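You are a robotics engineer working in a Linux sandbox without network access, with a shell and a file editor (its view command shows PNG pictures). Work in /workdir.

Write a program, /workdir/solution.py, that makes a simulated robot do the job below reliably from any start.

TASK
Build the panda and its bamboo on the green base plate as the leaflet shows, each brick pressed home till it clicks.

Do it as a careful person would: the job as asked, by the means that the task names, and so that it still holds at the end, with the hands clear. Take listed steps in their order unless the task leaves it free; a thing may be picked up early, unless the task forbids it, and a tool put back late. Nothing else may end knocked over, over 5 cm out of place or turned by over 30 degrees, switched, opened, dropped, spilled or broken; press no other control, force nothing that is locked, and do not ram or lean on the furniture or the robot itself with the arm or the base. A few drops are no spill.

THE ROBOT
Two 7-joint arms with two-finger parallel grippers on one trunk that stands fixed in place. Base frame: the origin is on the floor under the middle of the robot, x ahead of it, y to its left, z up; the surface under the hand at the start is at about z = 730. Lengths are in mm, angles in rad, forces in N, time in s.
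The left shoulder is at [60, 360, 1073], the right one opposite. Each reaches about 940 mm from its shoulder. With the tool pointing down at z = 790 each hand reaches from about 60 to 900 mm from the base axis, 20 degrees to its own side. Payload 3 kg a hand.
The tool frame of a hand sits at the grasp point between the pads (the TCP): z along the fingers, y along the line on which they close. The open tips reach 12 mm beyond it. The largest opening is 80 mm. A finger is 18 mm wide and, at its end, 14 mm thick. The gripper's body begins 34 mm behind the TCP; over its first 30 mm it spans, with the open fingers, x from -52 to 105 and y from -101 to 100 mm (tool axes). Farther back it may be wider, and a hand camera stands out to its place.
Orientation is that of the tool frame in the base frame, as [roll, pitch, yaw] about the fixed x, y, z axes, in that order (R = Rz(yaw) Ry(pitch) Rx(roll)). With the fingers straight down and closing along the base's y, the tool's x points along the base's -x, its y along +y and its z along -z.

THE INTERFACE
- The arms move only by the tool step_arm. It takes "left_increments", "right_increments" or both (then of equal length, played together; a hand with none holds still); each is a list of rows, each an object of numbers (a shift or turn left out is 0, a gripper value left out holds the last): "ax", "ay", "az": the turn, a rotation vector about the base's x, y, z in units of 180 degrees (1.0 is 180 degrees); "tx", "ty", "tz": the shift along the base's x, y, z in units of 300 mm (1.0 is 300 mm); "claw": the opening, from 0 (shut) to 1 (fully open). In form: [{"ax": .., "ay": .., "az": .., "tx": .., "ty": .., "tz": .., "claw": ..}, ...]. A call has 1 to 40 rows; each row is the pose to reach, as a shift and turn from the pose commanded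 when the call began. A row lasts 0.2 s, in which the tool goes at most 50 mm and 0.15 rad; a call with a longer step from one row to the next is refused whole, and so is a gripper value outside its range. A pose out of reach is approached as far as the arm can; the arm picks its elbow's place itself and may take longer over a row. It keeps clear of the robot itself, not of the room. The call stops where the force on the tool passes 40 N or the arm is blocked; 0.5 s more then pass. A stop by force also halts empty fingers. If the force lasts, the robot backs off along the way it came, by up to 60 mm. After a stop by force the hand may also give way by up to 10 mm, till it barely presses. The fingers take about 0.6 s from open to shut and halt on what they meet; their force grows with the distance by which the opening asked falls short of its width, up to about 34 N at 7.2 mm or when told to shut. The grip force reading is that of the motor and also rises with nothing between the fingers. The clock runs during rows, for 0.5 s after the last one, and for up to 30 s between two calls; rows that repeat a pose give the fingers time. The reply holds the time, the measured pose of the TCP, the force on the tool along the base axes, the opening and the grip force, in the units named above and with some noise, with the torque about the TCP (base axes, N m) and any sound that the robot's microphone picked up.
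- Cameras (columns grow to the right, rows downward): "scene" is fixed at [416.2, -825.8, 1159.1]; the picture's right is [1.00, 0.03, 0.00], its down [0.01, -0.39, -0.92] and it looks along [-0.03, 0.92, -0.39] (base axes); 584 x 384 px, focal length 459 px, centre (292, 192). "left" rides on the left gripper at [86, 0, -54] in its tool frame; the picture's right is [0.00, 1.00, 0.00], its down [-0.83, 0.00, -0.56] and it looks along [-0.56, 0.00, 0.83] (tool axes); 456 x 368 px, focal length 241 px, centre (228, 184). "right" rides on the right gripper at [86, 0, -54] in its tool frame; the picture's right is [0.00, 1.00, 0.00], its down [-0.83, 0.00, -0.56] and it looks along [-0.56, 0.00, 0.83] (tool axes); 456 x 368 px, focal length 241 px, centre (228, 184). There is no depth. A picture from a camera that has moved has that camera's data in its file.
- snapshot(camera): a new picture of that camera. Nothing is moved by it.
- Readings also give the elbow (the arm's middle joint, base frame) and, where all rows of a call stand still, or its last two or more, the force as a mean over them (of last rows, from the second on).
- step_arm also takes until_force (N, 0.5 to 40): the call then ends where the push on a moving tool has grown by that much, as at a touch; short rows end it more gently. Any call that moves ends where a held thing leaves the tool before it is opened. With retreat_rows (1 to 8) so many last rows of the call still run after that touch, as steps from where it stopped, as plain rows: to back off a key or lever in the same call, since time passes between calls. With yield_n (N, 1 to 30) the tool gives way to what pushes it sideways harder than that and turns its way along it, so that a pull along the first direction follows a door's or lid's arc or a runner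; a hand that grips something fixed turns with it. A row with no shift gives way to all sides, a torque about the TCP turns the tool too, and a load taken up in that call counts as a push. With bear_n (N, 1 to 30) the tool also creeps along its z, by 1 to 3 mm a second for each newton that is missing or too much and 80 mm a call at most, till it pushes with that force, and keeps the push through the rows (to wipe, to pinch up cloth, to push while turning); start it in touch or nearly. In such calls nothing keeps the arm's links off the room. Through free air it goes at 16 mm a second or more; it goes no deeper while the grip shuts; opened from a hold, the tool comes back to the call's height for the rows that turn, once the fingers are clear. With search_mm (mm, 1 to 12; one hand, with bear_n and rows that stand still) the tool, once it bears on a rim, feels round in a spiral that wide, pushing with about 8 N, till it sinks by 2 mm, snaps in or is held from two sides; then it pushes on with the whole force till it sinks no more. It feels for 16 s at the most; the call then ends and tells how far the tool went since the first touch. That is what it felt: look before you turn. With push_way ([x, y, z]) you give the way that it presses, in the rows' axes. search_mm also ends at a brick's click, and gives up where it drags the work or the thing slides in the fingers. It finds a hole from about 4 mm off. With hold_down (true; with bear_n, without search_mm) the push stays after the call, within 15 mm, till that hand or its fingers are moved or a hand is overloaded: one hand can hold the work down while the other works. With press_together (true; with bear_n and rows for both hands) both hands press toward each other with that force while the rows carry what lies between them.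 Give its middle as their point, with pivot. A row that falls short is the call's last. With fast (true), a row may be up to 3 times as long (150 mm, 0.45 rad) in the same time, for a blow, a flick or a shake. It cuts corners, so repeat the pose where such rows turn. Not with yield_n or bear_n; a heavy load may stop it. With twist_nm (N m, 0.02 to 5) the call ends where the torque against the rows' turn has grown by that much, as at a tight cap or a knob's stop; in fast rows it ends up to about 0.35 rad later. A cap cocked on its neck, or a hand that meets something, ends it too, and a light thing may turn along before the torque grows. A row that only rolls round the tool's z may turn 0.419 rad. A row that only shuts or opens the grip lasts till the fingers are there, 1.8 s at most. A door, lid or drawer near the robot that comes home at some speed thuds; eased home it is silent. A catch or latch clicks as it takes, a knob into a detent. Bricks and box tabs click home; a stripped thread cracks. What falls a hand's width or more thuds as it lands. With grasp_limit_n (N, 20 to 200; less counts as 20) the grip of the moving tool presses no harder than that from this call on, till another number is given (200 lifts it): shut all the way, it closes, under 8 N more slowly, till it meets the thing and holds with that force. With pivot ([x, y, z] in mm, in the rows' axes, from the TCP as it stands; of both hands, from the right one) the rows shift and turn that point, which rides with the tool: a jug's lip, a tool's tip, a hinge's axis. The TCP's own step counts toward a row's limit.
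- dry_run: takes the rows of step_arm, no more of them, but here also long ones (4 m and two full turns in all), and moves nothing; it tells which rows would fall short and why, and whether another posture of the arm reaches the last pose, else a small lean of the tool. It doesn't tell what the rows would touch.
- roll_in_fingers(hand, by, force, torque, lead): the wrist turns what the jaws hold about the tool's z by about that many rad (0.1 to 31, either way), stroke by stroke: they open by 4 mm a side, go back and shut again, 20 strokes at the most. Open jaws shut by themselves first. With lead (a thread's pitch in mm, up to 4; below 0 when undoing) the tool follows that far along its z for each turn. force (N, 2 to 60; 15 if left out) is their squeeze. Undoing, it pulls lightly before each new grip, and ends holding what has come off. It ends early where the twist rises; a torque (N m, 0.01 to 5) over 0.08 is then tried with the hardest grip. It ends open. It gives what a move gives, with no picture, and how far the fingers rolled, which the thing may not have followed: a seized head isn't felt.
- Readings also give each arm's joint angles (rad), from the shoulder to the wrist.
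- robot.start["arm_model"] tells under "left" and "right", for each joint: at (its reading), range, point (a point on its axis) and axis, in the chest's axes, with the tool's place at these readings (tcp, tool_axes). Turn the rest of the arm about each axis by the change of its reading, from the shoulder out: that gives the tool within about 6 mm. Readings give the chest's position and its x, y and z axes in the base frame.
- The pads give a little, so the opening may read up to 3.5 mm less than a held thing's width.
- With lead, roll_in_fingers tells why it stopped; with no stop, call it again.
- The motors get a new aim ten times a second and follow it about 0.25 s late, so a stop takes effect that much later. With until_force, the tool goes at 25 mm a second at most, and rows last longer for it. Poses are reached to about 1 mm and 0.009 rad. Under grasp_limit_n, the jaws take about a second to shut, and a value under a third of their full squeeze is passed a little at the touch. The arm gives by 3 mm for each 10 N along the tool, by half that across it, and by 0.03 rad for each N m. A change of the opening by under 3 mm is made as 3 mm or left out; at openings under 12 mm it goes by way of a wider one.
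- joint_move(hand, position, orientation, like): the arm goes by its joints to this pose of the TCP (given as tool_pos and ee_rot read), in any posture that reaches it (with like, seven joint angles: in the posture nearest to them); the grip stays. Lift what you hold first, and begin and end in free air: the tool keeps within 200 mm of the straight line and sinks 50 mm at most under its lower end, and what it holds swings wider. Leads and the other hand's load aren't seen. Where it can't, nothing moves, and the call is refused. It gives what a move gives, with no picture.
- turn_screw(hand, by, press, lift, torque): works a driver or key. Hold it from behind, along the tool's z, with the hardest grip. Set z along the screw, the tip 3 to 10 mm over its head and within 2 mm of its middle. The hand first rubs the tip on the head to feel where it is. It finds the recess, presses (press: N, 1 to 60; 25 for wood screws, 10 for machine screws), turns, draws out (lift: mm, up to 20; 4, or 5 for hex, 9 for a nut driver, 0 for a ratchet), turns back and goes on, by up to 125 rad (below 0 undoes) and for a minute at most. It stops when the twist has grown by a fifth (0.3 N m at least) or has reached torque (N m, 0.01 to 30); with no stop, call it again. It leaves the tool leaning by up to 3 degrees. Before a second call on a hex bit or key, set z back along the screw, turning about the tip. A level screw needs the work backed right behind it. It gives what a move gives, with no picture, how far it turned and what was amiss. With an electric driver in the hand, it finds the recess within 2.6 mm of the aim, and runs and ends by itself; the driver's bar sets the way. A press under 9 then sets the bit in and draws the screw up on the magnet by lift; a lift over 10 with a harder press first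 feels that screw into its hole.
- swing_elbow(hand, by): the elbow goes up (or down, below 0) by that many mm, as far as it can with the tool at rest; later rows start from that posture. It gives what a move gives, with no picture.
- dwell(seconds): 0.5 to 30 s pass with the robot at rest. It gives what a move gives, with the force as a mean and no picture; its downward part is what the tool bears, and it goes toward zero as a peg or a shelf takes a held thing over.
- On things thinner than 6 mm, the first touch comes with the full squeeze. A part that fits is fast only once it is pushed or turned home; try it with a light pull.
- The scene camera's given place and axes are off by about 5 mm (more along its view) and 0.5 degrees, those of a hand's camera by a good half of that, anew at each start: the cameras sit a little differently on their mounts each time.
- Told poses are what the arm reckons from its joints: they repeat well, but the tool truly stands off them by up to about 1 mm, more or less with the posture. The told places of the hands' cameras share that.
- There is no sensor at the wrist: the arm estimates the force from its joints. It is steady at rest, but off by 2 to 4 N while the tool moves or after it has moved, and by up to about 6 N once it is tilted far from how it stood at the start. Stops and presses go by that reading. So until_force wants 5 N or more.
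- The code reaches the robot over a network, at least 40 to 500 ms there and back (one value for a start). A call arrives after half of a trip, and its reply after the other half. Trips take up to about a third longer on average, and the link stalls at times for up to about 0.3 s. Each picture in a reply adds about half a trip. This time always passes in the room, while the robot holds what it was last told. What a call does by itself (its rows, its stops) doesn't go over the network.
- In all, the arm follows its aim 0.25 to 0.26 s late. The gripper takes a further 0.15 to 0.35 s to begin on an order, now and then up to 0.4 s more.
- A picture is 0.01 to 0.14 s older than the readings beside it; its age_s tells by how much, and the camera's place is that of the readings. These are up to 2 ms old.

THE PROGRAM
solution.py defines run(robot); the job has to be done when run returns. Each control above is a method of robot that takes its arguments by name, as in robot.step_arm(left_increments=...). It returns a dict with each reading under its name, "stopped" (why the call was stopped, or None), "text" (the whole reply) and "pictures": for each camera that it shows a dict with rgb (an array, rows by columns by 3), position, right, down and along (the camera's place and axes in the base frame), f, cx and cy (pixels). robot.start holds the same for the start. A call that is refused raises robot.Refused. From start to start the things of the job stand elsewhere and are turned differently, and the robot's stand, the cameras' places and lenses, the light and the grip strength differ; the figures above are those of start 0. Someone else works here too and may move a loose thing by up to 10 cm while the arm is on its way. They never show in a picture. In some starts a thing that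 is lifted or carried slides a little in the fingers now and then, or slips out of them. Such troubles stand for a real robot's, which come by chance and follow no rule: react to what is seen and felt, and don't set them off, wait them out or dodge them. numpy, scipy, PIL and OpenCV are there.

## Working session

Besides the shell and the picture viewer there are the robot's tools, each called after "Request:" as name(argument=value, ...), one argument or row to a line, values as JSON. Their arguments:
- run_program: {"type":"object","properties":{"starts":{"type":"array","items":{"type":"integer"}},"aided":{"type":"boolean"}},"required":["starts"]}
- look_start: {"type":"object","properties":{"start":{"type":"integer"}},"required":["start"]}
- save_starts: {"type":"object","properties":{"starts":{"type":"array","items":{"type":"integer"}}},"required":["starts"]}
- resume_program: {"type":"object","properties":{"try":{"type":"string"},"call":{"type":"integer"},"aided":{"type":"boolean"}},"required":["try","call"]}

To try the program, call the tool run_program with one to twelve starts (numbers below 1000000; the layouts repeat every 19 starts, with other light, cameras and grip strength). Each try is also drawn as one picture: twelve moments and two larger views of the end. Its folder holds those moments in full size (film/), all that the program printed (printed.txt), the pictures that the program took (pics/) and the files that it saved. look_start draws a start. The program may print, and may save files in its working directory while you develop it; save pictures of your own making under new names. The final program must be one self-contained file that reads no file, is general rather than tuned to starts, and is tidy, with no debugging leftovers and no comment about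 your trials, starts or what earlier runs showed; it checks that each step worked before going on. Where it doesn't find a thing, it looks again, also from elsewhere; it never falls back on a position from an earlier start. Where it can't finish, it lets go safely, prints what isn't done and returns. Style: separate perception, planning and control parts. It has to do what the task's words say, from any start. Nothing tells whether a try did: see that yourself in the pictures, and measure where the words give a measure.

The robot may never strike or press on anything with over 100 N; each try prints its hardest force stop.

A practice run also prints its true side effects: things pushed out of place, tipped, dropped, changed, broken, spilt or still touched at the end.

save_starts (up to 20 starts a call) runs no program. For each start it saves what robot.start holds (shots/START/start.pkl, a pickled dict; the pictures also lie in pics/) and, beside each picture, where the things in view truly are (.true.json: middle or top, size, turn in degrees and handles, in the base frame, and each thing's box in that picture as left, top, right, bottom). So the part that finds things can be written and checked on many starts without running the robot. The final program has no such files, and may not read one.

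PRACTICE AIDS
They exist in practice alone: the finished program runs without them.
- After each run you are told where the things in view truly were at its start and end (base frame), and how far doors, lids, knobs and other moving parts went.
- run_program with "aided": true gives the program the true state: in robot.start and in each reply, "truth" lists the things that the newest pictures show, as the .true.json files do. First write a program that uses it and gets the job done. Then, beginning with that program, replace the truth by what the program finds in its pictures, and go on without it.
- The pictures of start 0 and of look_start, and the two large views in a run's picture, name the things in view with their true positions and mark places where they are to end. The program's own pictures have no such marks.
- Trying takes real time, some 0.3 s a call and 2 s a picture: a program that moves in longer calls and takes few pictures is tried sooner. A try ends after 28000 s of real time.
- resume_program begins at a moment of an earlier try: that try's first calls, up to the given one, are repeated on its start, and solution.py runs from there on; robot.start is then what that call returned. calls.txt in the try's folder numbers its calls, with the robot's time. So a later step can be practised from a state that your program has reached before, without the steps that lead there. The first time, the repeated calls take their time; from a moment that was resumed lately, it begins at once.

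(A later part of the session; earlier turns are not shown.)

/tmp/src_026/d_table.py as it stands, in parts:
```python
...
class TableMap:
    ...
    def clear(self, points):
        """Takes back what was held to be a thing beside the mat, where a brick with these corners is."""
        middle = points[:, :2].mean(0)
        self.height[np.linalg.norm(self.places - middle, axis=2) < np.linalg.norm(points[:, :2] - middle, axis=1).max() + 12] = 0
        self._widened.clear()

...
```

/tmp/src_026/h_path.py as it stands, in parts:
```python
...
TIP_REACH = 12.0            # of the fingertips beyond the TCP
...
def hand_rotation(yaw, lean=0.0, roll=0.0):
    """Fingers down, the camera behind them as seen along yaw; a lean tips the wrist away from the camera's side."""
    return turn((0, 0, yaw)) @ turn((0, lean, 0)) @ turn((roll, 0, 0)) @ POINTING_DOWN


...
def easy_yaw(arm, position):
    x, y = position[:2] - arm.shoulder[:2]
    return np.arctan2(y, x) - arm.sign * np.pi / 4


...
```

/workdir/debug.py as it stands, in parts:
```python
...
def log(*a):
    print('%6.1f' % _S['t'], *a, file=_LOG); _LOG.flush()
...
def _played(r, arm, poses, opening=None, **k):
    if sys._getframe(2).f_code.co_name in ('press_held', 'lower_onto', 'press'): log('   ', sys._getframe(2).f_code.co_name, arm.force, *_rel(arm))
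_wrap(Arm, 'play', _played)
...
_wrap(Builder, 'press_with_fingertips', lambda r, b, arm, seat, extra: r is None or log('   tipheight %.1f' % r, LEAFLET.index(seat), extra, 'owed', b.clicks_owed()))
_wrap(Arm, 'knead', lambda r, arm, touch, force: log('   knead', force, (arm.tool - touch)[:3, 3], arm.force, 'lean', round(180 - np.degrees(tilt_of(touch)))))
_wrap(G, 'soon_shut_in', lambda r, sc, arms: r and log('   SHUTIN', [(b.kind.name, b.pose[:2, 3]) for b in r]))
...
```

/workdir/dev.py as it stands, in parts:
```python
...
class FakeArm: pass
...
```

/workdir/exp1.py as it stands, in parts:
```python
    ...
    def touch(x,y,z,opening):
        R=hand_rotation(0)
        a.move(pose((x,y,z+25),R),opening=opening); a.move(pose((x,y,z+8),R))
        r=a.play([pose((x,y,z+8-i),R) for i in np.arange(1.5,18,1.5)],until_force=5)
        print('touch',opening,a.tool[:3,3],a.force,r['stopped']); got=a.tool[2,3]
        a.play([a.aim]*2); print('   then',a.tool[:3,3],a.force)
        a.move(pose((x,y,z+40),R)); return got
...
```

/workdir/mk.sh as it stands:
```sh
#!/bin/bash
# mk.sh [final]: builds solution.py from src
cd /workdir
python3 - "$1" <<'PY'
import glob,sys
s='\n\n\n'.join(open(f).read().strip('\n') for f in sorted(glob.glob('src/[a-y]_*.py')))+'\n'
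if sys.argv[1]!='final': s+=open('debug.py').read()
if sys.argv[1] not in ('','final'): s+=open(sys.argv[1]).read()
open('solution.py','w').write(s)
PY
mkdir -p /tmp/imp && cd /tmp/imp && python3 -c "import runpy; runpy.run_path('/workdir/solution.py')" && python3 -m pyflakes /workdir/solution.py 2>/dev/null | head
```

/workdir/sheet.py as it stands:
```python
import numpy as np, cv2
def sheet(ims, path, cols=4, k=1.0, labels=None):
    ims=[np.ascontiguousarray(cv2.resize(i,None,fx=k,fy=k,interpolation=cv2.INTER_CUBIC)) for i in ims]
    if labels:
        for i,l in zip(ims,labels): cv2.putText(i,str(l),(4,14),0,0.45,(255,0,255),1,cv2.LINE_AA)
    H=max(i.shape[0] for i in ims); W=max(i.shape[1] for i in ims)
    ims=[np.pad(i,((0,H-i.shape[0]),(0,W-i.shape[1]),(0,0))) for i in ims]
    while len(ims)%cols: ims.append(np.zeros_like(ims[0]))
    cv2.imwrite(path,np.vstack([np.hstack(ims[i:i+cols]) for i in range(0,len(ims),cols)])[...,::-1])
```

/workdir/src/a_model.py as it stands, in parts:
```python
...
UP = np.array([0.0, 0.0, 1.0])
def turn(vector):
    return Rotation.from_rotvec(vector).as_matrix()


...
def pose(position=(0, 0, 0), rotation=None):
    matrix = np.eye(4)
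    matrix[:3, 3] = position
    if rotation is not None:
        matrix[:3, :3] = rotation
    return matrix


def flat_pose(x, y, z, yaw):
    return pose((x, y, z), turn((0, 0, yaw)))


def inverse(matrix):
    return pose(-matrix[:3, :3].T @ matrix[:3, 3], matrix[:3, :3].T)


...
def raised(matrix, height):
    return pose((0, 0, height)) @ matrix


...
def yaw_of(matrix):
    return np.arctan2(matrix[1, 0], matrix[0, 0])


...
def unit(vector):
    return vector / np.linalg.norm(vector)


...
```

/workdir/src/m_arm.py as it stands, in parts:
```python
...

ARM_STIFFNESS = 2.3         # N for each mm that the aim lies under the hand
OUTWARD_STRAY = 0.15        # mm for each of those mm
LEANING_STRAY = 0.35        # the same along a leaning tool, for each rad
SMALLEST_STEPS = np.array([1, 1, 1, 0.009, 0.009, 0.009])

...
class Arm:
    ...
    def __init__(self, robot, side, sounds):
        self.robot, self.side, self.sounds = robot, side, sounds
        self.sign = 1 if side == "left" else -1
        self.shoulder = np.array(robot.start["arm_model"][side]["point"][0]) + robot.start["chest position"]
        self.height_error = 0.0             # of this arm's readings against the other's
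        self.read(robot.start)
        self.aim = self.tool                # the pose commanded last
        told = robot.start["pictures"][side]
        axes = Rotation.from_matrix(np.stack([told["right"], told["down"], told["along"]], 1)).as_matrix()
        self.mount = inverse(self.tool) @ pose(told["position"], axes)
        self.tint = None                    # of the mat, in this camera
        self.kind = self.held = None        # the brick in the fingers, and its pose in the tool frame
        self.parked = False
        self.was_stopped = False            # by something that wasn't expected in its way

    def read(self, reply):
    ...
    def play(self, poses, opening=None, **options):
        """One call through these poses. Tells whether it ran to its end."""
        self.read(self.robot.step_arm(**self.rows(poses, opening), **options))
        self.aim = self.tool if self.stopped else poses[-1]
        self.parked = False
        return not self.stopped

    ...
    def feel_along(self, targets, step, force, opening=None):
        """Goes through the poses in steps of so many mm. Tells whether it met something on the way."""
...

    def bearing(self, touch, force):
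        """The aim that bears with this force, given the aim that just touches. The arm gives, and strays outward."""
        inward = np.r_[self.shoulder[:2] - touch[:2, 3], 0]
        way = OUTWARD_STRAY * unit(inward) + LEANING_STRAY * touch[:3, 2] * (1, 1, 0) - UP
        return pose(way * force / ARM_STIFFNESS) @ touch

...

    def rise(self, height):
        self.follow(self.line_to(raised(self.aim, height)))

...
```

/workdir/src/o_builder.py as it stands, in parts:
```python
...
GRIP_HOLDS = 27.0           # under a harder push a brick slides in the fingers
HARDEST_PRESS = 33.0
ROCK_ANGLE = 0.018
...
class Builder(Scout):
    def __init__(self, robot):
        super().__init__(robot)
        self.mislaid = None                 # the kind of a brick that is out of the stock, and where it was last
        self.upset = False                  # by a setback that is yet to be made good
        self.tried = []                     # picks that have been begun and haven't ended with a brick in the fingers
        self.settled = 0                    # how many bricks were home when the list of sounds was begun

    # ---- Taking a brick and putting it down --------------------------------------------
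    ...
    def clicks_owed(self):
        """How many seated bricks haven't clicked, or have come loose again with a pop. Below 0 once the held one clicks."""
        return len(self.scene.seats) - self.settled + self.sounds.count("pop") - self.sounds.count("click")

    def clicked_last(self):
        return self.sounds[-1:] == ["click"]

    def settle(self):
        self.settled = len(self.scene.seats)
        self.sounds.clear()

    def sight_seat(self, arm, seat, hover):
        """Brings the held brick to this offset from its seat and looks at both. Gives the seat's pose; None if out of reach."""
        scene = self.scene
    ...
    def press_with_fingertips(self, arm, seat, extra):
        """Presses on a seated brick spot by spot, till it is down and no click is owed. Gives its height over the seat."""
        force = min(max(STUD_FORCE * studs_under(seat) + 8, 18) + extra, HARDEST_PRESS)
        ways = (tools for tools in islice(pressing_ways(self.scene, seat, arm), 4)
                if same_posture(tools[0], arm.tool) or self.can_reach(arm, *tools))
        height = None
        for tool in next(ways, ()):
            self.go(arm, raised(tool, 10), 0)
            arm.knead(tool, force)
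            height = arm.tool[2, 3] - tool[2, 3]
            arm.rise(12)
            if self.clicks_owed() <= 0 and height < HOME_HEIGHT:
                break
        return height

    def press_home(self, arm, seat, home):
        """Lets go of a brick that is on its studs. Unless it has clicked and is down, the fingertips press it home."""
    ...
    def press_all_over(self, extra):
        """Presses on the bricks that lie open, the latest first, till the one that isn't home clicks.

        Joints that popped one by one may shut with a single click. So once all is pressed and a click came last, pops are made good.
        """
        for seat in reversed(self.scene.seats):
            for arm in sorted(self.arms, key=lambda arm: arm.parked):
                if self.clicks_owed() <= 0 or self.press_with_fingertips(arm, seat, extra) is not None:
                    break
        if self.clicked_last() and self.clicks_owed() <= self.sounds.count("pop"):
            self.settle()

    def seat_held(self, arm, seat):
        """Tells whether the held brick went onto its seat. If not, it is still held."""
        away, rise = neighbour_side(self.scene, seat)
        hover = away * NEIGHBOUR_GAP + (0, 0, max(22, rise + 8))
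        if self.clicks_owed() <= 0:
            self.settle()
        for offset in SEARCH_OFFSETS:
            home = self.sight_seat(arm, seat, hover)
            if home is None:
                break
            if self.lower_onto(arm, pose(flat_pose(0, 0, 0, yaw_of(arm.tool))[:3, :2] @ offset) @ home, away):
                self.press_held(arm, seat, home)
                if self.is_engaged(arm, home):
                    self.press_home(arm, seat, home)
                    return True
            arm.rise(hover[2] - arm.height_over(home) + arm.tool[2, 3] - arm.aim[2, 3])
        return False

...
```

Request:
run_program(
  starts=[46,44],
)

```text
start 46: the program ran to its end; ended at 206 s after 98 calls; force stops 0; side effects: none; picture: runs/031_start46/film.png
truly, at the start (base frame, mm): green base plate middle [438.0, -213.0, 741.0], turned -176.0 degrees; white two-by-two brick middle [471.0, 218.0, 748.0], turned 134.0 degrees; black two-by-four brick middle [614.0, 103.0, 748.0], turned -120.0 degrees; black two-by-four brick middle [610.0, -273.0, 748.0], turned -29.0 degrees; white two-by-two building plate middle [583.0, 30.0, 741.0], turned -4.0 degrees; white two-by-two building plate middle [400.0, 318.0, 741.0], turned -154.0 degrees; white two-by-four brick middle [532.0, 377.0, 747.0], turned 144.0 degrees; black two-by-six brick middle [566.0, -179.0, 748.0], turned -76.0 degrees; white two-by-six brick middle [416.0, -435.0, 748.0], turned -1.0 degrees; white two-by-two brick middle [499.0, -459.0, 748.0], turned 81.0 degrees; black one-by-two brick middle [319.0, 203.0, 748.0], turned -126.0 degrees; black one-by-two brick middle [433.0, 109.0, 748.0], turned 172.0 degrees; white one-by-two brick middle [304.0,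 -248.0, 748.0], turned 11.0 degrees; white two-by-six brick middle [607.0, -437.0, 748.0], turned -55.0 degrees; black two-by-two brick middle [597.0, -17.0, 748.0], turned 97.0 degrees; black two-by-two brick middle [323.0, 291.0, 748.0], turned 178.0 degrees
truly, at the end (base frame, mm): green base plate middle [438.0, -213.0, 741.0], turned -176.0 degrees; white two-by-two brick middle [471.0, 218.0, 748.0], turned 134.0 degrees; black two-by-four brick middle [610.0, -273.0, 748.0], turned -29.0 degrees; white two-by-two building plate middle [400.0, 318.0, 741.0], turned -154.0 degrees; white two-by-four brick middle [532.0, 377.0, 747.0], turned 145.0 degrees; black two-by-six brick middle [566.0, -179.0, 748.0], turned -76.0 degrees; white two-by-six brick middle [416.0, -435.0, 748.0], turned -1.0 degrees; white two-by-two brick middle [499.0, -459.0, 748.0], turned 81.0 degrees; black one-by-two brick middle [319.0, 203.0, 748.0], turned -126.0 degrees; black one-by-two brick middle [433.0, 109.0, 748.0], turned 172.0 degrees; white one-by-two brick middle [304.0, -248.0, 748.0], turned 11.0 degrees; white two-by-six brick middle [607.0, -437.0, 748.0], turned -55.0 degrees; black two-by-two brick middle [597.0, -17.0, 748.0], turned 97.0 degrees; black two-by-two brick middle [323.0, 291.0, 748.0], turned 178.0 degrees; green two-by-two brick middle [317.0, -85.0, 748.0], turned -129.0 degrees; yellow two-by-two brick middle [423.0, 380.0, 746.0], turned -108.0 degrees
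right r 406 18 0.15 0 True [ 0.5 -0.3  0. ] [ 0.5 -0.2 -0.2] Fz 18.0 in 1.3 tan 0.7 depth 7.4 dt 7.8 None
right r 406 30 0.15 0 True [0.6 0.  0. ] [ 0.6  0.  -0.2] Fz 30.9 in 5.2 tan -2.1 depth 11.7 dt 7.8 None
right r 406 30 0.25 0 True [1.2 0.3 0. ] [ 1.1  0.4 -0.2] Fz 32.8 in -0.9 tan -0.1 depth 12.6 dt 7.8 None
right r 406 30 0.05 0 True [1.1 0.1 0. ] [ 1.1  0.2 -0.2] Fz 29.9 in 3.8 tan -0.1 depth 12.0 dt 7.6 None
right r 410 18 0.15 -0.3 True [-0.1 -0.4 -0.4] [-0.1 -0.6 -0.6] Fz 20.0 in 3.0 tan 0.1 depth 7.5 dt 7.7 None
left r 687 18 0.15 0 True [-0.8  0.2  0. ] [-0.6  0.  -0.2] Fz 17.5 in 2.8 tan -0.5 depth 10.9 dt 7.8 None
left r 687 30 0.15 0 True [-0.  -0.3  0. ] [ 0.3 -0.4 -0.2] Fz 32.7 in 7.5 tan -0.6 depth 17.7 dt 7.8 None
left r 687 30 0.25 0 True [ 0.3  0.8 -0.1] [ 0.3  0.6 -0.2] Fz 31.4 in 4.1 tan -3.1 depth 19.5 dt 7.6 None
left r 687 30 0.05 0 True [ 0.1 -0.3  0.1] [ 0.4 -0.5  0. ] Fz 32.0 in 14.6 tan -1.0 depth 16.7 dt 7.9 None
left r 690 18 0.15 -0.3 True [-0.5 -0.2 -0.3] [-0.5 -0.3 -0.6] Fz 19.9 in 7.6 tan 0.6 depth 11.8 dt 7.7 None

start 44: the program ran to its end; ended at 191 s after 98 calls; force stops 0; side effects: none; picture: runs/031_start44/film.png
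truly, at the start (base frame, mm): green base plate middle [662.0, 30.0, 741.0], turned 179.0 degrees; white two-by-two brick middle [549.0, 480.0, 746.0], turned 20.0 degrees; black two-by-four brick middle [474.0, 181.0, 748.0], turned -79.0 degrees; black two-by-four brick middle [694.0, -87.0, 748.0], turned 75.0 degrees; white two-by-two building plate middle [650.0, 156.0, 741.0], turned 26.0 degrees; white two-by-two building plate middle [646.0, 295.0, 741.0], turned -5.0 degrees; white two-by-four brick middle [715.0, 453.0, 748.0], turned 9.0 degrees; black two-by-six brick middle [514.0, -188.0, 748.0], turned -145.0 degrees; white two-by-six brick middle [487.0, -292.0, 748.0], turned 81.0 degrees; white two-by-two brick middle [609.0, -331.0, 748.0], turned -23.0 degrees; black one-by-two brick middle [500.0, 404.0, 748.0], turned 110.0 degrees; black one-by-two brick middle [440.0, 479.0, 746.0], turned 121.0 degrees; white one-by-two brick middle [751.0, -235.0, 748.0], turned 155.0 degrees; white one-by-two brick middle [660.0, 361.0, 748.0], turned 147.0 degrees; white two-by-six brick middle [759.0, -333.0, 748.0], turned 103.0 degrees; black two-by-two brick middle [794.0, 104.0, 747.0], turned -8.0 degrees
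truly, at the end (base frame, mm): green base plate middle [661.0, 30.0, 741.0], turned 179.0 degrees; white two-by-two brick middle [549.0, 480.0, 746.0], turned 20.0 degrees; black two-by-four brick middle [474.0, 181.0, 748.0], turned -79.0 degrees; black two-by-four brick middle [694.0, -87.0, 748.0], turned 75.0 degrees; white two-by-two building plate middle [650.0, 156.0, 741.0], turned 26.0 degrees; white two-by-four brick middle [715.0, 453.0, 748.0], turned 9.0 degrees; black two-by-six brick middle [514.0, -188.0, 748.0], turned -145.0 degrees; white two-by-six brick middle [488.0, -292.0, 748.0], turned 81.0 degrees; white two-by-two brick middle [610.0, -331.0, 748.0], turned -23.0 degrees; white one-by-two brick middle [751.0, -235.0, 748.0], turned 155.0 degrees; white one-by-two brick middle [660.0, 361.0, 748.0], turned 147.0 degrees; white two-by-six brick middle [760.0, -333.0, 748.0], turned 103.0 degrees; black two-by-two brick middle [794.0, 104.0, 747.0], turned -8.0 degrees; black two-by-two brick middle [634.0, 476.0, 746.0], turned -12.0 degrees; green two-by-two brick middle [500.0, 19.0, 748.0], turned 63.0 degrees; green two-by-two brick middle [663.0, -363.0, 748.0], turned -169.0 degrees
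right r 718 18 0.15 0 True [-0.3  0.6  0.2] [-0.1  0.6  0.1] Fz 18.2 in 4.3 tan -1.5 depth 11.1 dt 7.4 None
right r 718 30 0.15 0 True [0.8 0.4 0. ] [ 1.   0.5 -0.2] Fz 32.0 in 7.5 tan -0.9 depth 18.3 dt 7.7 None
right r 718 30 0.25 0 True [0.3 0.4 0.2] [0.3 0.3 0. ] Fz 29.5 in 2.7 tan 0.1 depth 19.9 dt 7.3 None
right r 718 30 0.05 0 True [0.7 0.3 0. ] [ 1.   0.6 -0.1] Fz 30.3 in 13.8 tan -0.5 depth 16.6 dt 7.5 None
right r 721 18 0.15 -0.3 True [ 0.1 -0.1 -0.1] [ 0.1  0.1 -0.4] Fz 19.5 in 8.3 tan 0.5 depth 11.1 dt 7.5 None
left r 686 18 0.15 0 True [-0.1 -0.6  0.1] [-0.  -0.6  0. ] Fz 19.2 in 4.7 tan -1.9 depth 10.5 dt 7.2 None
left r 686 30 0.15 0 True [ 0.2 -0.2  0.2] [ 0.4 -0.2  0. ] Fz 31.8 in 7.5 tan -2.0 depth 18.3 dt 7.3 None
left r 686 30 0.25 0 True [ 0.2 -0.3  0. ] [ 0.2 -0.2 -0.1] Fz 32.3 in 3.8 tan -0.7 depth 20.6 dt 7.3 None
left r 686 30 0.05 0 True [-0.2 -0.7  0. ] [ 0.2 -0.7 -0.3] Fz 30.6 in 12.0 tan -0.5 depth 16.0 dt 7.5 None
left r 690 18 0.15 -0.3 True [-0.2 -0.1 -0.1] [-0.  -0.2 -0.5] Fz 17.1 in 5.0 tan 0.1 depth 10.5 dt 7.2 None
```

```bash
cd /workdir; sed -n '/^def hand_rotation/,/^def /p;/^def easy_yaw/,/^def /p' src/*.py | head -30; python3 - <<'EOF'
from dev import *
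a=FakeArm(); a.shoulder=np.array([60,-360,1073.]); a.sign=-1
p=np.array([660,30,740.]); print(hand_rotation(easy_yaw(a,p),-0.3)[:,2], unit(p[:2]-a.shoulder[:2]))
EOF
```

```text
def hand_rotation(yaw, lean=0.0, roll=0.0):
    """Fingers down, the camera behind them as seen along yaw; a lean tips the wrist away from the camera's side."""
    return turn((0, 0, yaw)) @ turn((0, lean, 0)) @ turn((roll, 0, 0)) @ POINTING_DOWN


def as_standing(brick):
def easy_yaw(arm, position):
    x, y = position[:2] - arm.shoulder[:2]
    return np.arctan2(y, x) - arm.sign * np.pi / 4


def strain(arm, tool):
[ 0.06  0.29 -0.96] [0.84 0.54]
```

```bash
cd /workdir; python3 - <<'EOF'
def sub(f, a, b):
    s=open(f).read(); assert s.count(a)==1,(f,a,s.count(a)); open(f,'w').write(s.replace(a,b))
A,I,M,N,O=('src/'+x+'.py' for x in('a_model','i_grips','m_arm','n_scout','o_builder'))
sub(M,'''ARM_STIFFNESS = 2.3         # N for each mm that the aim lies under the hand
OUTWARD_STRAY = 0.15        # mm for each of those mm
LEANING_STRAY = 0.35        # the same along a leaning tool, for each rad
''','''ARM_STIFFNESS = 1230.0      # N for each rad that the aim lies under the hand, as seen from the shoulder
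OUTWARD_STRAY = 0.22        # mm for each mm that the arm gives
KNEAD_ANGLE = 0.027
''')
s=open(M).read()
a=s.index('    def bearing(self'); b=s.index('    def rise(self')
s=s[:a]+'''    def give(self, touch):
        """The shift of aim for each N of a push straight down. The arm gives, and strays outward."""
        inward = np.r_[self.shoulder[:2] - touch[:2, 3], 0]
        return (OUTWARD_STRAY * unit(inward) - UP) * max(np.linalg.norm(inward), 440) / ARM_STIFFNESS

    def bearing(self, touch, force):
        """The aim that bears with this force, given the aim that just touches."""
        return pose(self.give(touch) * force) @ touch

    def press(self, touch, force):
        """Pushes down till the force is reached."""
        self.feel_along([touch, self.bearing(touch, force + 10)], 1.6, force)

    def knead(self, touch, force):
        """Bears down with the fingertips and rocks them all round, so that each stud takes the push; then lifts them.

        Gives the height over touch at which they came to rest. Where they meet nothing, that is 5 mm under it.
        """
        give, tip = self.give(touch), pose((0, 0, TIP_REACH))
        if self.feel_along([raised(touch, -5)], 2, 5):
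            rocked = [self.aim @ tip @ pose(rotation=turn(KNEAD_ANGLE * np.array(corner))) @ inverse(tip)
                      for corner in ((1, 1, 0), (-1, 1, 0), (-1, -1, 0), (1, -1, 0)) for _ in range(2)]
            self.play([self.aim] * 4 + rocked + [self.aim] * 3, bear_n=force, push_way=unit(give).tolist())
        height, eased = self.tool[2, 3] - touch[2, 3], self.bearing(self.aim, -force)
        self.play([self.bearing(self.aim, -force / 2), eased, raised(eased, 6), raised(eased, 14)])
        self.aim = pose(give * (self.tool - self.aim)[2, 3] / give[2]) @ self.aim       # as far as it crept while bearing
        return height

'''+s[b:]
open(M,'w').write(s)
sub(M,'''        self.parked = False
        self.was_stopped''','''        self.bias = np.zeros(2)             # by which this hand has been missing the studs, along its x and y
        self.parked = False
        self.was_stopped''')
sub(O,'''            arm.knead(tool, force)
            height = arm.tool[2, 3] - tool[2, 3]
            arm.rise(12)
''','''            height = arm.knead(tool, force)
''')
sub(O,'HARDEST_PRESS = 33.0','HARDEST_PRESS = 30.0')
sub(O,'''        self.settled = 0                    # how many bricks were home when the list of sounds was begun
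''','''        self.counted = self.debt = 0        # seated bricks and clicks owed, when the list of sounds was begun
''')
sub(O,'''        return len(self.scene.seats) - self.settled + self.sounds.count("pop") - self.sounds.count("click")
''','''        return self.debt + len(self.scene.seats) - self.counted + self.sounds.count("pop") - self.sounds.count("click")
''')
sub(O,'''    def settle(self):
        self.settled = len(self.scene.seats)
        self.sounds.clear()
''','''    def settle(self):
        """Begins a new list of sounds. Joints that popped one by one may have shut with a single click."""
        self.debt = int(np.clip(self.clicks_owed(), 0, self.debt + (not self.clicked_last())))
        self.counted = len(self.scene.seats)
        self.sounds.clear()
''')
sub(O,'''        """Presses on the bricks that lie open, the latest first, till the one that isn't home clicks.

        Joints that popped one by one may shut with a single click. So once all is pressed and a click came last, pops are made good.
        """
''','''        """Presses on the bricks that lie open, the latest first, till the one that isn't home clicks."""
''')
sub(O,'''        if self.clicked_last() and self.clicks_owed() <= self.sounds.count("pop"):
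            self.settle()
''','''        self.settle()
''')
sub(O,'''        if self.clicks_owed() <= 0:
            self.settle()
''','''        self.settle()
''')
sub(O,'''pose(flat_pose(0, 0, 0, yaw_of(arm.tool))[:3, :2] @ offset) @ home, away):''','''pose(flat_pose(0, 0, 0, yaw_of(arm.tool))[:3, :2] @ (offset - arm.bias)) @ home, away):''')
sub(O,'''                    self.press_home(arm, seat, home)
                    return True''','''                    arm.bias = np.clip(arm.bias - np.multiply(offset, 0.45), -0.9, 0.9)
                    self.press_home(arm, seat, home)
                    return True''')
s=open('debug.py').read()
s=s.replace("lambda r, arm, touch, force: log('   knead', force, (arm.tool - touch)[:3, 3], arm.force,","lambda r, arm, touch, force: log('   knead', force, 'h %.1f' % r, (arm.tool - arm.aim)[:3, 3],")
s=s.replace("('press_held', 'lower_onto', 'press')","('press_held', 'lower_onto', 'press') or 'bear_n' in k").replace("if sys._getframe(2).f_code.co_name in ('press_held', 'lower_onto', 'press') or 'bear_n' in k:","if sys._getframe(2).f_code.co_name in ('press_held', 'lower_onto', 'press') or 'bear_n' in k:").replace("log('   ', sys._getframe(2).f_code.co_name, arm.force","log('   ', sys._getframe(2).f_code.co_name.replace('knead', 'bear'), arm.force")
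open('debug.py','w').write(s)
s=open('st').read()
s=s.replace("            elif w[2]=='5': out+=' down'","            elif w[2]=='5' and 'w 0.0' not in l and 'w 0 ' not in l: out+=' down'")
open('st','w').write(s)
EOF
./mk.sh; ./lg 030_start46 17 17 190
```

```text
 652.5 == seat 17 orange 2x2 cpu 88 16:27:30 call 374
 660.9 move left orange 2x2 RELOCATE [422.1 383.4 753.1] w 32.0 lean 12 up [0 0 1]
 664.2 #65 identify orange 2x2 -> [422.3 378.9 733.7] [0.2 -0.4 -0.4 16.9 3.9 2.8]
 667.9 feel 7 free
 669.7 laying [0 0 1] True lean 0 [0 -0 10]
 675.9 feel 5 touch
 678.4 move left orange 2x2 direct [457.9 15.3 757.1] w 32.0 lean 12 up [0 0 1]
 682.9 #66 identify orange 2x2 -> [458 13.9 735.9] [-0.8 -0.5 -0.1 -0.2 -0.2 11.3]
 686.2 feel 7 free
 692.0 STOP stopped in row 15 (left hand): the held thing left the tool; the commanded pose is now the measured one
 707.0 #67 build 0.55 [-0.2 0 0.4 -1.8 1.7 -0.2]
 707.0 strays orange 2x2 [67, 68] near [496.4 -181.6 736 ] 230 [489.2 -152.4 752.2] [472.3 -191.1 892.6] [520.6 -187.6 817 ] [544.8 -223 884.8]
 722.6 strays orange 2x2 [69, 70, 71] near [489.2 -152.4 752.2] 80 [493.4 -153.8 757 ] [544 -202 902]
 722.6 stray fit orange 2x2 [493.4 -153.8 757 ] ('0.96', array([489.7, -153.5, 754.2]), 'z', array([-0.5, 4.3, 9 ]))
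 722.6 stray fit orange 2x2 [544 -202 902] None
 722.6 EXAMINE True False
 733.0 move left orange 2x2 RELOCATE [489.2 -149.2 763.1] w 32.0 lean 26 up [0 0 1]
 742.5 feel 7 touch
 742.5 SETBACK a finger met something on its way down
 759.0 #72 build 0.55 [0 -0 0.4 -1.5 0.2 2.8]
 759.0 strays orange 2x2 [72, 73] near [488.8 -149.8 736 ] 230 [489 -153.6 754.8] [523.8 -182.9 827.3]
 774.3 strays orange 2x2 [74, 75, 76] near [489 -153.6 754.8] 80 [489.5 -154.4 755.8] [544 -202 902]
 774.3 stray fit orange 2x2 [489.5 -154.4 755.8] ('1.04', array([489.2, -152.8, 753.3]), 'z', array([-0.5, 4.1, 9.1]))
 774.3 stray fit orange 2x2 [544 -202 902] None
 774.3 EXAMINE True False
 785.0 move left orange 2x2 RELOCATE [488.6 -148.7 762.6] w 32.0 lean 25 up [0 0 1]
 794.3 feel 7 touch
 794.3 SETBACK a finger met something on its way down
 809.6 #77 build 0.54 [-0.1 0.2 0.6 -1.7 0.7 0.2]
 809.6 strays orange 2x2 [77, 78] near [489.2 -148.2 736 ] 230 [489.3 -153.5 754.7] [524.5 -182.5 827 ]
 825.1 strays orange 2x2 [79, 80, 81] near [489.3 -153.5 754.7] 80 [492.6 -153.3 756.3] [544 -202 902]
 825.1 stray fit orange 2x2 [492.6 -153.3 756.3] ('1.03', array([489.6, -153.1, 753.2]), 'z', array([-0.5, 4.1, 9.1]))
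 825.1 stray fit orange 2x2 [544 -202 902] None
 825.1 EXAMINE True False
 836.0 move left orange 2x2 RELOCATE [490 -147.6 763.6] w 32.0 lean 32 up [0 0 1]
 845.3 feel 7 free
 847.2 laying [0 0 1] True lean 12 [0 -0 10]
 852.4 feel 5 touch
 854.6 move left orange 2x2 direct [479.1 -3.6 757.1] w 32.0 lean 12 up [0 0 1]
 856.9 #82 identify orange 2x2 -> [476.7 -4.3 735.7] [-1.3 -0.1 -0.3 -0.1 0.1 11.7]
 860.2 feel 7 free
 865.0 #83 held 0.65 [1.3 -0.2 -1.7 0.5 20.7 -0.6]
 865.0 #83 build 0.65 [-0.7 0.4 0.2 -1.3 -0.3 1.2]
 867.2 feel 7 free rel [-0.3 0.1 8.5] [-3.5 0.9 7.1]
 868.1 lower_onto [2.2 -0.6 -1.7] rel [-0.7 -0.8 8.5] [-1.5 -1.2 -7.4]
 869.0 lower_onto [2.1 -0.3 -0.2] rel [0.4 0.9 8.3] [-1.5 -0 2.9]
 870.0 lower_onto [2.2 0.6 -0.5] rel [-0.3 0.3 5.7] [-1.5 -0 1.9]
 872.7 feel 19.2 touch rel [0.7 -0.4 4.5] [-10.5 -1.2 4.6]
 873.8 press_held [1 2.1 6.6] rel [1.2 -0.7 2.9] [1.5 -1 2.7]
 873.8 #84 held 0.65 [0.1 0 -0 -0.3 -0 -0.3]
 875.4 #85 build None None
 875.4 #85 HANGS True
 877.8 feel 8 touch rel [1.3 -1.1 3.6] [1.5 -0.8 3 ]
 886.5 knead 18 [0.3 0.8 -0.1] [2.5 -0.6 3.9] lean 21
 887.4 tipheight -0.1 17 0 owed 0
```

```bash
cd /workdir && ls && wc -l src/*.py && cat mk.sh
```

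```text
al.py
base.py
debug.py
dev.py
exp1.py
exp2.py
exp3.py
hs.py
lg
mk.sh
net
pics
res.py
runs
sheet.py
shots
solution.py
src
st
start0
t.py
t2.py
v
x_bear.py
x_head.py
x_press.py
x_pry.py
x_q.py
x_reach.py
x_res.py
x_retreat.py
   202 src/a_model.py
   313 src/b_edges.py
   151 src/c_colour.py
   122 src/d_table.py
   296 src/e_locate.py
   172 src/h_path.py
   326 src/i_grips.py
   177 src/m_arm.py
   207 src/n_scout.py
   362 src/o_builder.py
  2328 total
#!/bin/bash
# mk.sh [final]: builds solution.py from src
cd /workdir
python3 - "$1" <<'PY'
import glob,sys
s='\n\n\n'.join(open(f).read().strip('\n') for f in sorted(glob.glob('src/[a-y]_*.py')))+'\n'
if sys.argv[1]!='final': s+=open('debug.py').read()
if sys.argv[1] not in ('','final'): s+=open(sys.argv[1]).read()
open('solution.py','w').write(s)
PY
mkdir -p /tmp/imp && cd /tmp/imp && python3 -c "import runpy; runpy.run_path('/workdir/solution.py')" && python3 -m pyflakes /workdir/solution.py 2>/dev/null | head
```

```bash
cd /workdir && cat src/m_arm.py
```

```text
# ======================================================================================
# Control: one arm with its camera
# ======================================================================================

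ARM_STIFFNESS = 1230.0      # N for each rad that the aim lies under the hand, as seen from the shoulder
OUTWARD_STRAY = 0.22        # mm for each mm that the arm gives
KNEAD_ANGLE = 0.027
SMALLEST_STEPS = np.array([1, 1, 1, 0.009, 0.009, 0.009])


class Setback(Exception):
    """A step didn't work; the job can go on after a new look."""


class Arm:
    """Moves one hand to absolute poses and takes its pictures."""

    def __init__(self, robot, side, sounds):
        self.robot, self.side, self.sounds = robot, side, sounds
        self.sign = 1 if side == "left" else -1
        self.shoulder = np.array(robot.start["arm_model"][side]["point"][0]) + robot.start["chest position"]
        self.height_error = 0.0             # of this arm's readings against the other's
        self.read(robot.start)
        self.aim = self.tool                # the pose commanded last
        told = robot.start["pictures"][side]
        axes = Rotation.from_matrix(np.stack([told["right"], told["down"], told["along"]], 1)).as_matrix()
        self.mount = inverse(self.tool) @ pose(told["position"], axes)
        self.tint = None                    # of the mat, in this camera
        self.kind = self.held = None        # the brick in the fingers, and its pose in the tool frame
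        self.bias = np.zeros(2)             # by which this hand has been missing the studs, along its x and y
        self.parked = False
        self.was_stopped = False            # by something that wasn't expected in its way

    def read(self, reply):
        def reading(name):
            return np.array(reply[f"{self.side}_{name}"], float)
        self.tool = pose(reading("tool_pos") - self.height_error * UP, Rotation.from_euler("xyz", reading("ee_rot")).as_matrix())
        self.force = reading("wrist_force")
        self.opening = float(reading("gripper_width"))
        self.stopped = bool(reply.get("stopped"))
        self.listen(reply)
        if "left the tool" in str(reply.get("stopped")):
            self.kind = self.held = None
            self.aim = self.tool
            raise Setback("the brick slipped out of the fingers")

    def correct_height(self, error):
        self.height_error += error
        self.tool, self.aim = raised(self.tool, -error), raised(self.aim, -error)

    def listen(self, reply):
        self.sounds.extend(re.findall("click|pop", str(reply.get("heard"))))

    def rows(self, poses, opening=None):
        steps = np.array([difference(target, self.aim) for target in poses])
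        for last, step in zip(steps[:-1, 3:], steps[1:, 3:]):
            if last @ step < -1:            # past half a turn, the turn is counted on
                step -= 2 * np.pi * unit(step)
        steps /= [300.0] * 3 + [np.pi] * 3
        claw = {} if opening is None else {"claw": float(np.clip(opening / FULL_OPENING, 0, 1))}
        return {f"{self.side}_increments": [dict(zip(("tx", "ty", "tz", "ax", "ay", "az"), map(float, step)), **claw)
                                            for step in steps]}

    def play(self, poses, opening=None, **options):
        """One call through these poses. Tells whether it ran to its end."""
        self.read(self.robot.step_arm(**self.rows(poses, opening), **options))
        self.aim = self.tool if self.stopped else poses[-1]
        self.parked = False
        return not self.stopped

    def follow(self, path, opening=None):
        """Goes through the poses in free air."""
        while path:
            count = next((i for i, p in enumerate(path[:40]) if np.linalg.norm(difference(p, self.aim)[3:]) > 2.8), 40)
            if not self.play(path[:count], opening):
                self.was_stopped = True
                raise Setback(f"the {self.side} hand was stopped on its way")
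            path = path[count:]
        miss = difference(self.tool, self.aim)
        if np.linalg.norm(miss[:3]) > 2.5 or np.linalg.norm(miss[3:]) > 0.02:
            self.aim = self.tool
        if np.linalg.norm(miss[:3]) > 5 or np.linalg.norm(miss[3:]) > 0.05:
            raise Setback(f"the {self.side} hand fell short of its aim")

    def line_to(self, *targets):
        states = np.array([unwound(self, tool) for tool in (self.aim, *targets)])
        return [row for index in range(len(targets)) for row in rows_along(states[index:index + 2])]

    def route_to(self, goal, room):
        load = finger_points(0, FULL_OPENING)
        if self.kind:
            load = np.r_[load, apply(self.held, brick_surface(self.kind))]
        return plan_route(self, room, self.aim, goal, load)

    def reaches(self, *goals):
        """Whether the arm can go to these poses in turn, each time coming from above."""
        path, last = [], self.aim
        for goal in goals:
            ends = np.array([unwound(self, last), unwound(self, raised(goal, 50))])
            states = np.linspace(*ends, int(abs(ends[1, 6] - ends[0, 6]) / 0.8) + 3)[1:]
            outward = states[:-1, :2] - self.shoulder[:2]
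            states[:-1, :2] += outward * np.maximum(330 / np.linalg.norm(outward, axis=1, keepdims=True) - 1, 0)
            path += [*map(wound, states), goal]
            last = goal
        try:
            return "fall short" not in self.robot.dry_run(**self.rows(path))["text"]
        except self.robot.Refused:
            return False

    def feel_along(self, targets, step, force, opening=None):
        """Goes through the poses in steps of so many mm. Tells whether it met something on the way."""
        path = []
        for start, target in zip([self.aim, *targets], targets):
            change = difference(target, start)
            count = int(max(np.linalg.norm(change[:3]) / step, np.linalg.norm(change[3:]) / 0.06)) + 1
            path += [nudged(start, change * i / count) for i in range(1, count + 1)]
        return not self.play(path, opening, until_force=force)

    def give(self, touch):
        """The shift of aim for each N of a push straight down. The arm gives, and strays outward."""
        inward = np.r_[self.shoulder[:2] - touch[:2, 3], 0]
        return (OUTWARD_STRAY * unit(inward) - UP) * max(np.linalg.norm(inward), 440) / ARM_STIFFNESS

    def bearing(self, touch, force):
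        """The aim that bears with this force, given the aim that just touches."""
        return pose(self.give(touch) * force) @ touch

    def press(self, touch, force):
        """Pushes down till the force is reached."""
        self.feel_along([touch, self.bearing(touch, force + 10)], 1.6, force)

    def knead(self, touch, force):
        """Bears down with the fingertips and rocks them all round, so that each stud takes the push; then lifts them.

        Gives the height over touch at which they came to rest. Where they meet nothing, that is 5 mm under it.
        """
        give, tip = self.give(touch), pose((0, 0, TIP_REACH))
        if self.feel_along([raised(touch, -5)], 2, 5):
            rocked = [self.aim @ tip @ pose(rotation=turn(KNEAD_ANGLE * np.array(corner))) @ inverse(tip)
                      for corner in ((1, 1, 0), (-1, 1, 0), (-1, -1, 0), (1, -1, 0)) for _ in range(2)]
            self.play([self.aim] * 4 + rocked + [self.aim] * 3, bear_n=force, push_way=unit(give).tolist())
        height, eased = self.tool[2, 3] - touch[2, 3], self.bearing(self.aim, -force)
        self.play([self.bearing(self.aim, -force / 2), eased, raised(eased, 6), raised(eased, 14)])
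        self.aim = pose(give * (self.tool - self.aim)[2, 3] / give[2]) @ self.aim       # as far as it crept while bearing
        return height

    def rise(self, height):
        self.follow(self.line_to(raised(self.aim, height)))

    def height_over(self, home):
        return (self.tool @ self.held - home)[2, 3]

    def trim_steps(self, target):
        """The change of aim that takes the hand from where it is to the target, in the arm's own smallest steps."""
        steps = difference(target, self.tool) / SMALLEST_STEPS
        return np.trunc(steps + 0.38 * np.sign(steps)) * SMALLEST_STEPS

    def set_fingers(self, opening):
        self.play([self.aim], opening)

    def look(self):
        reply = self.robot.snapshot(camera=self.side)
        self.listen(reply)
        view = View(reply["pictures"][self.side], self.tool, self.mount)
        for hull in finger_hulls(self.opening):
            view.hidden |= view.outline(apply(self.tool, hull), grow=3)
        return view

    def hidden_with_load(self, view):
        if self.kind is None:
            return view.hidden
        return view.hidden | view.outline(apply(self.tool @ self.held, loose_model(self.kind).corners()), grow=3)

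    def camera_over(self, point, distance, yaw, lean=0.0):
        """The hand's pose in which its camera looks at the point from that far."""
        rotation = hand_rotation(yaw, lean)
        return pose(point - rotation @ apply(self.mount, (0, 0, distance)), rotation)
```

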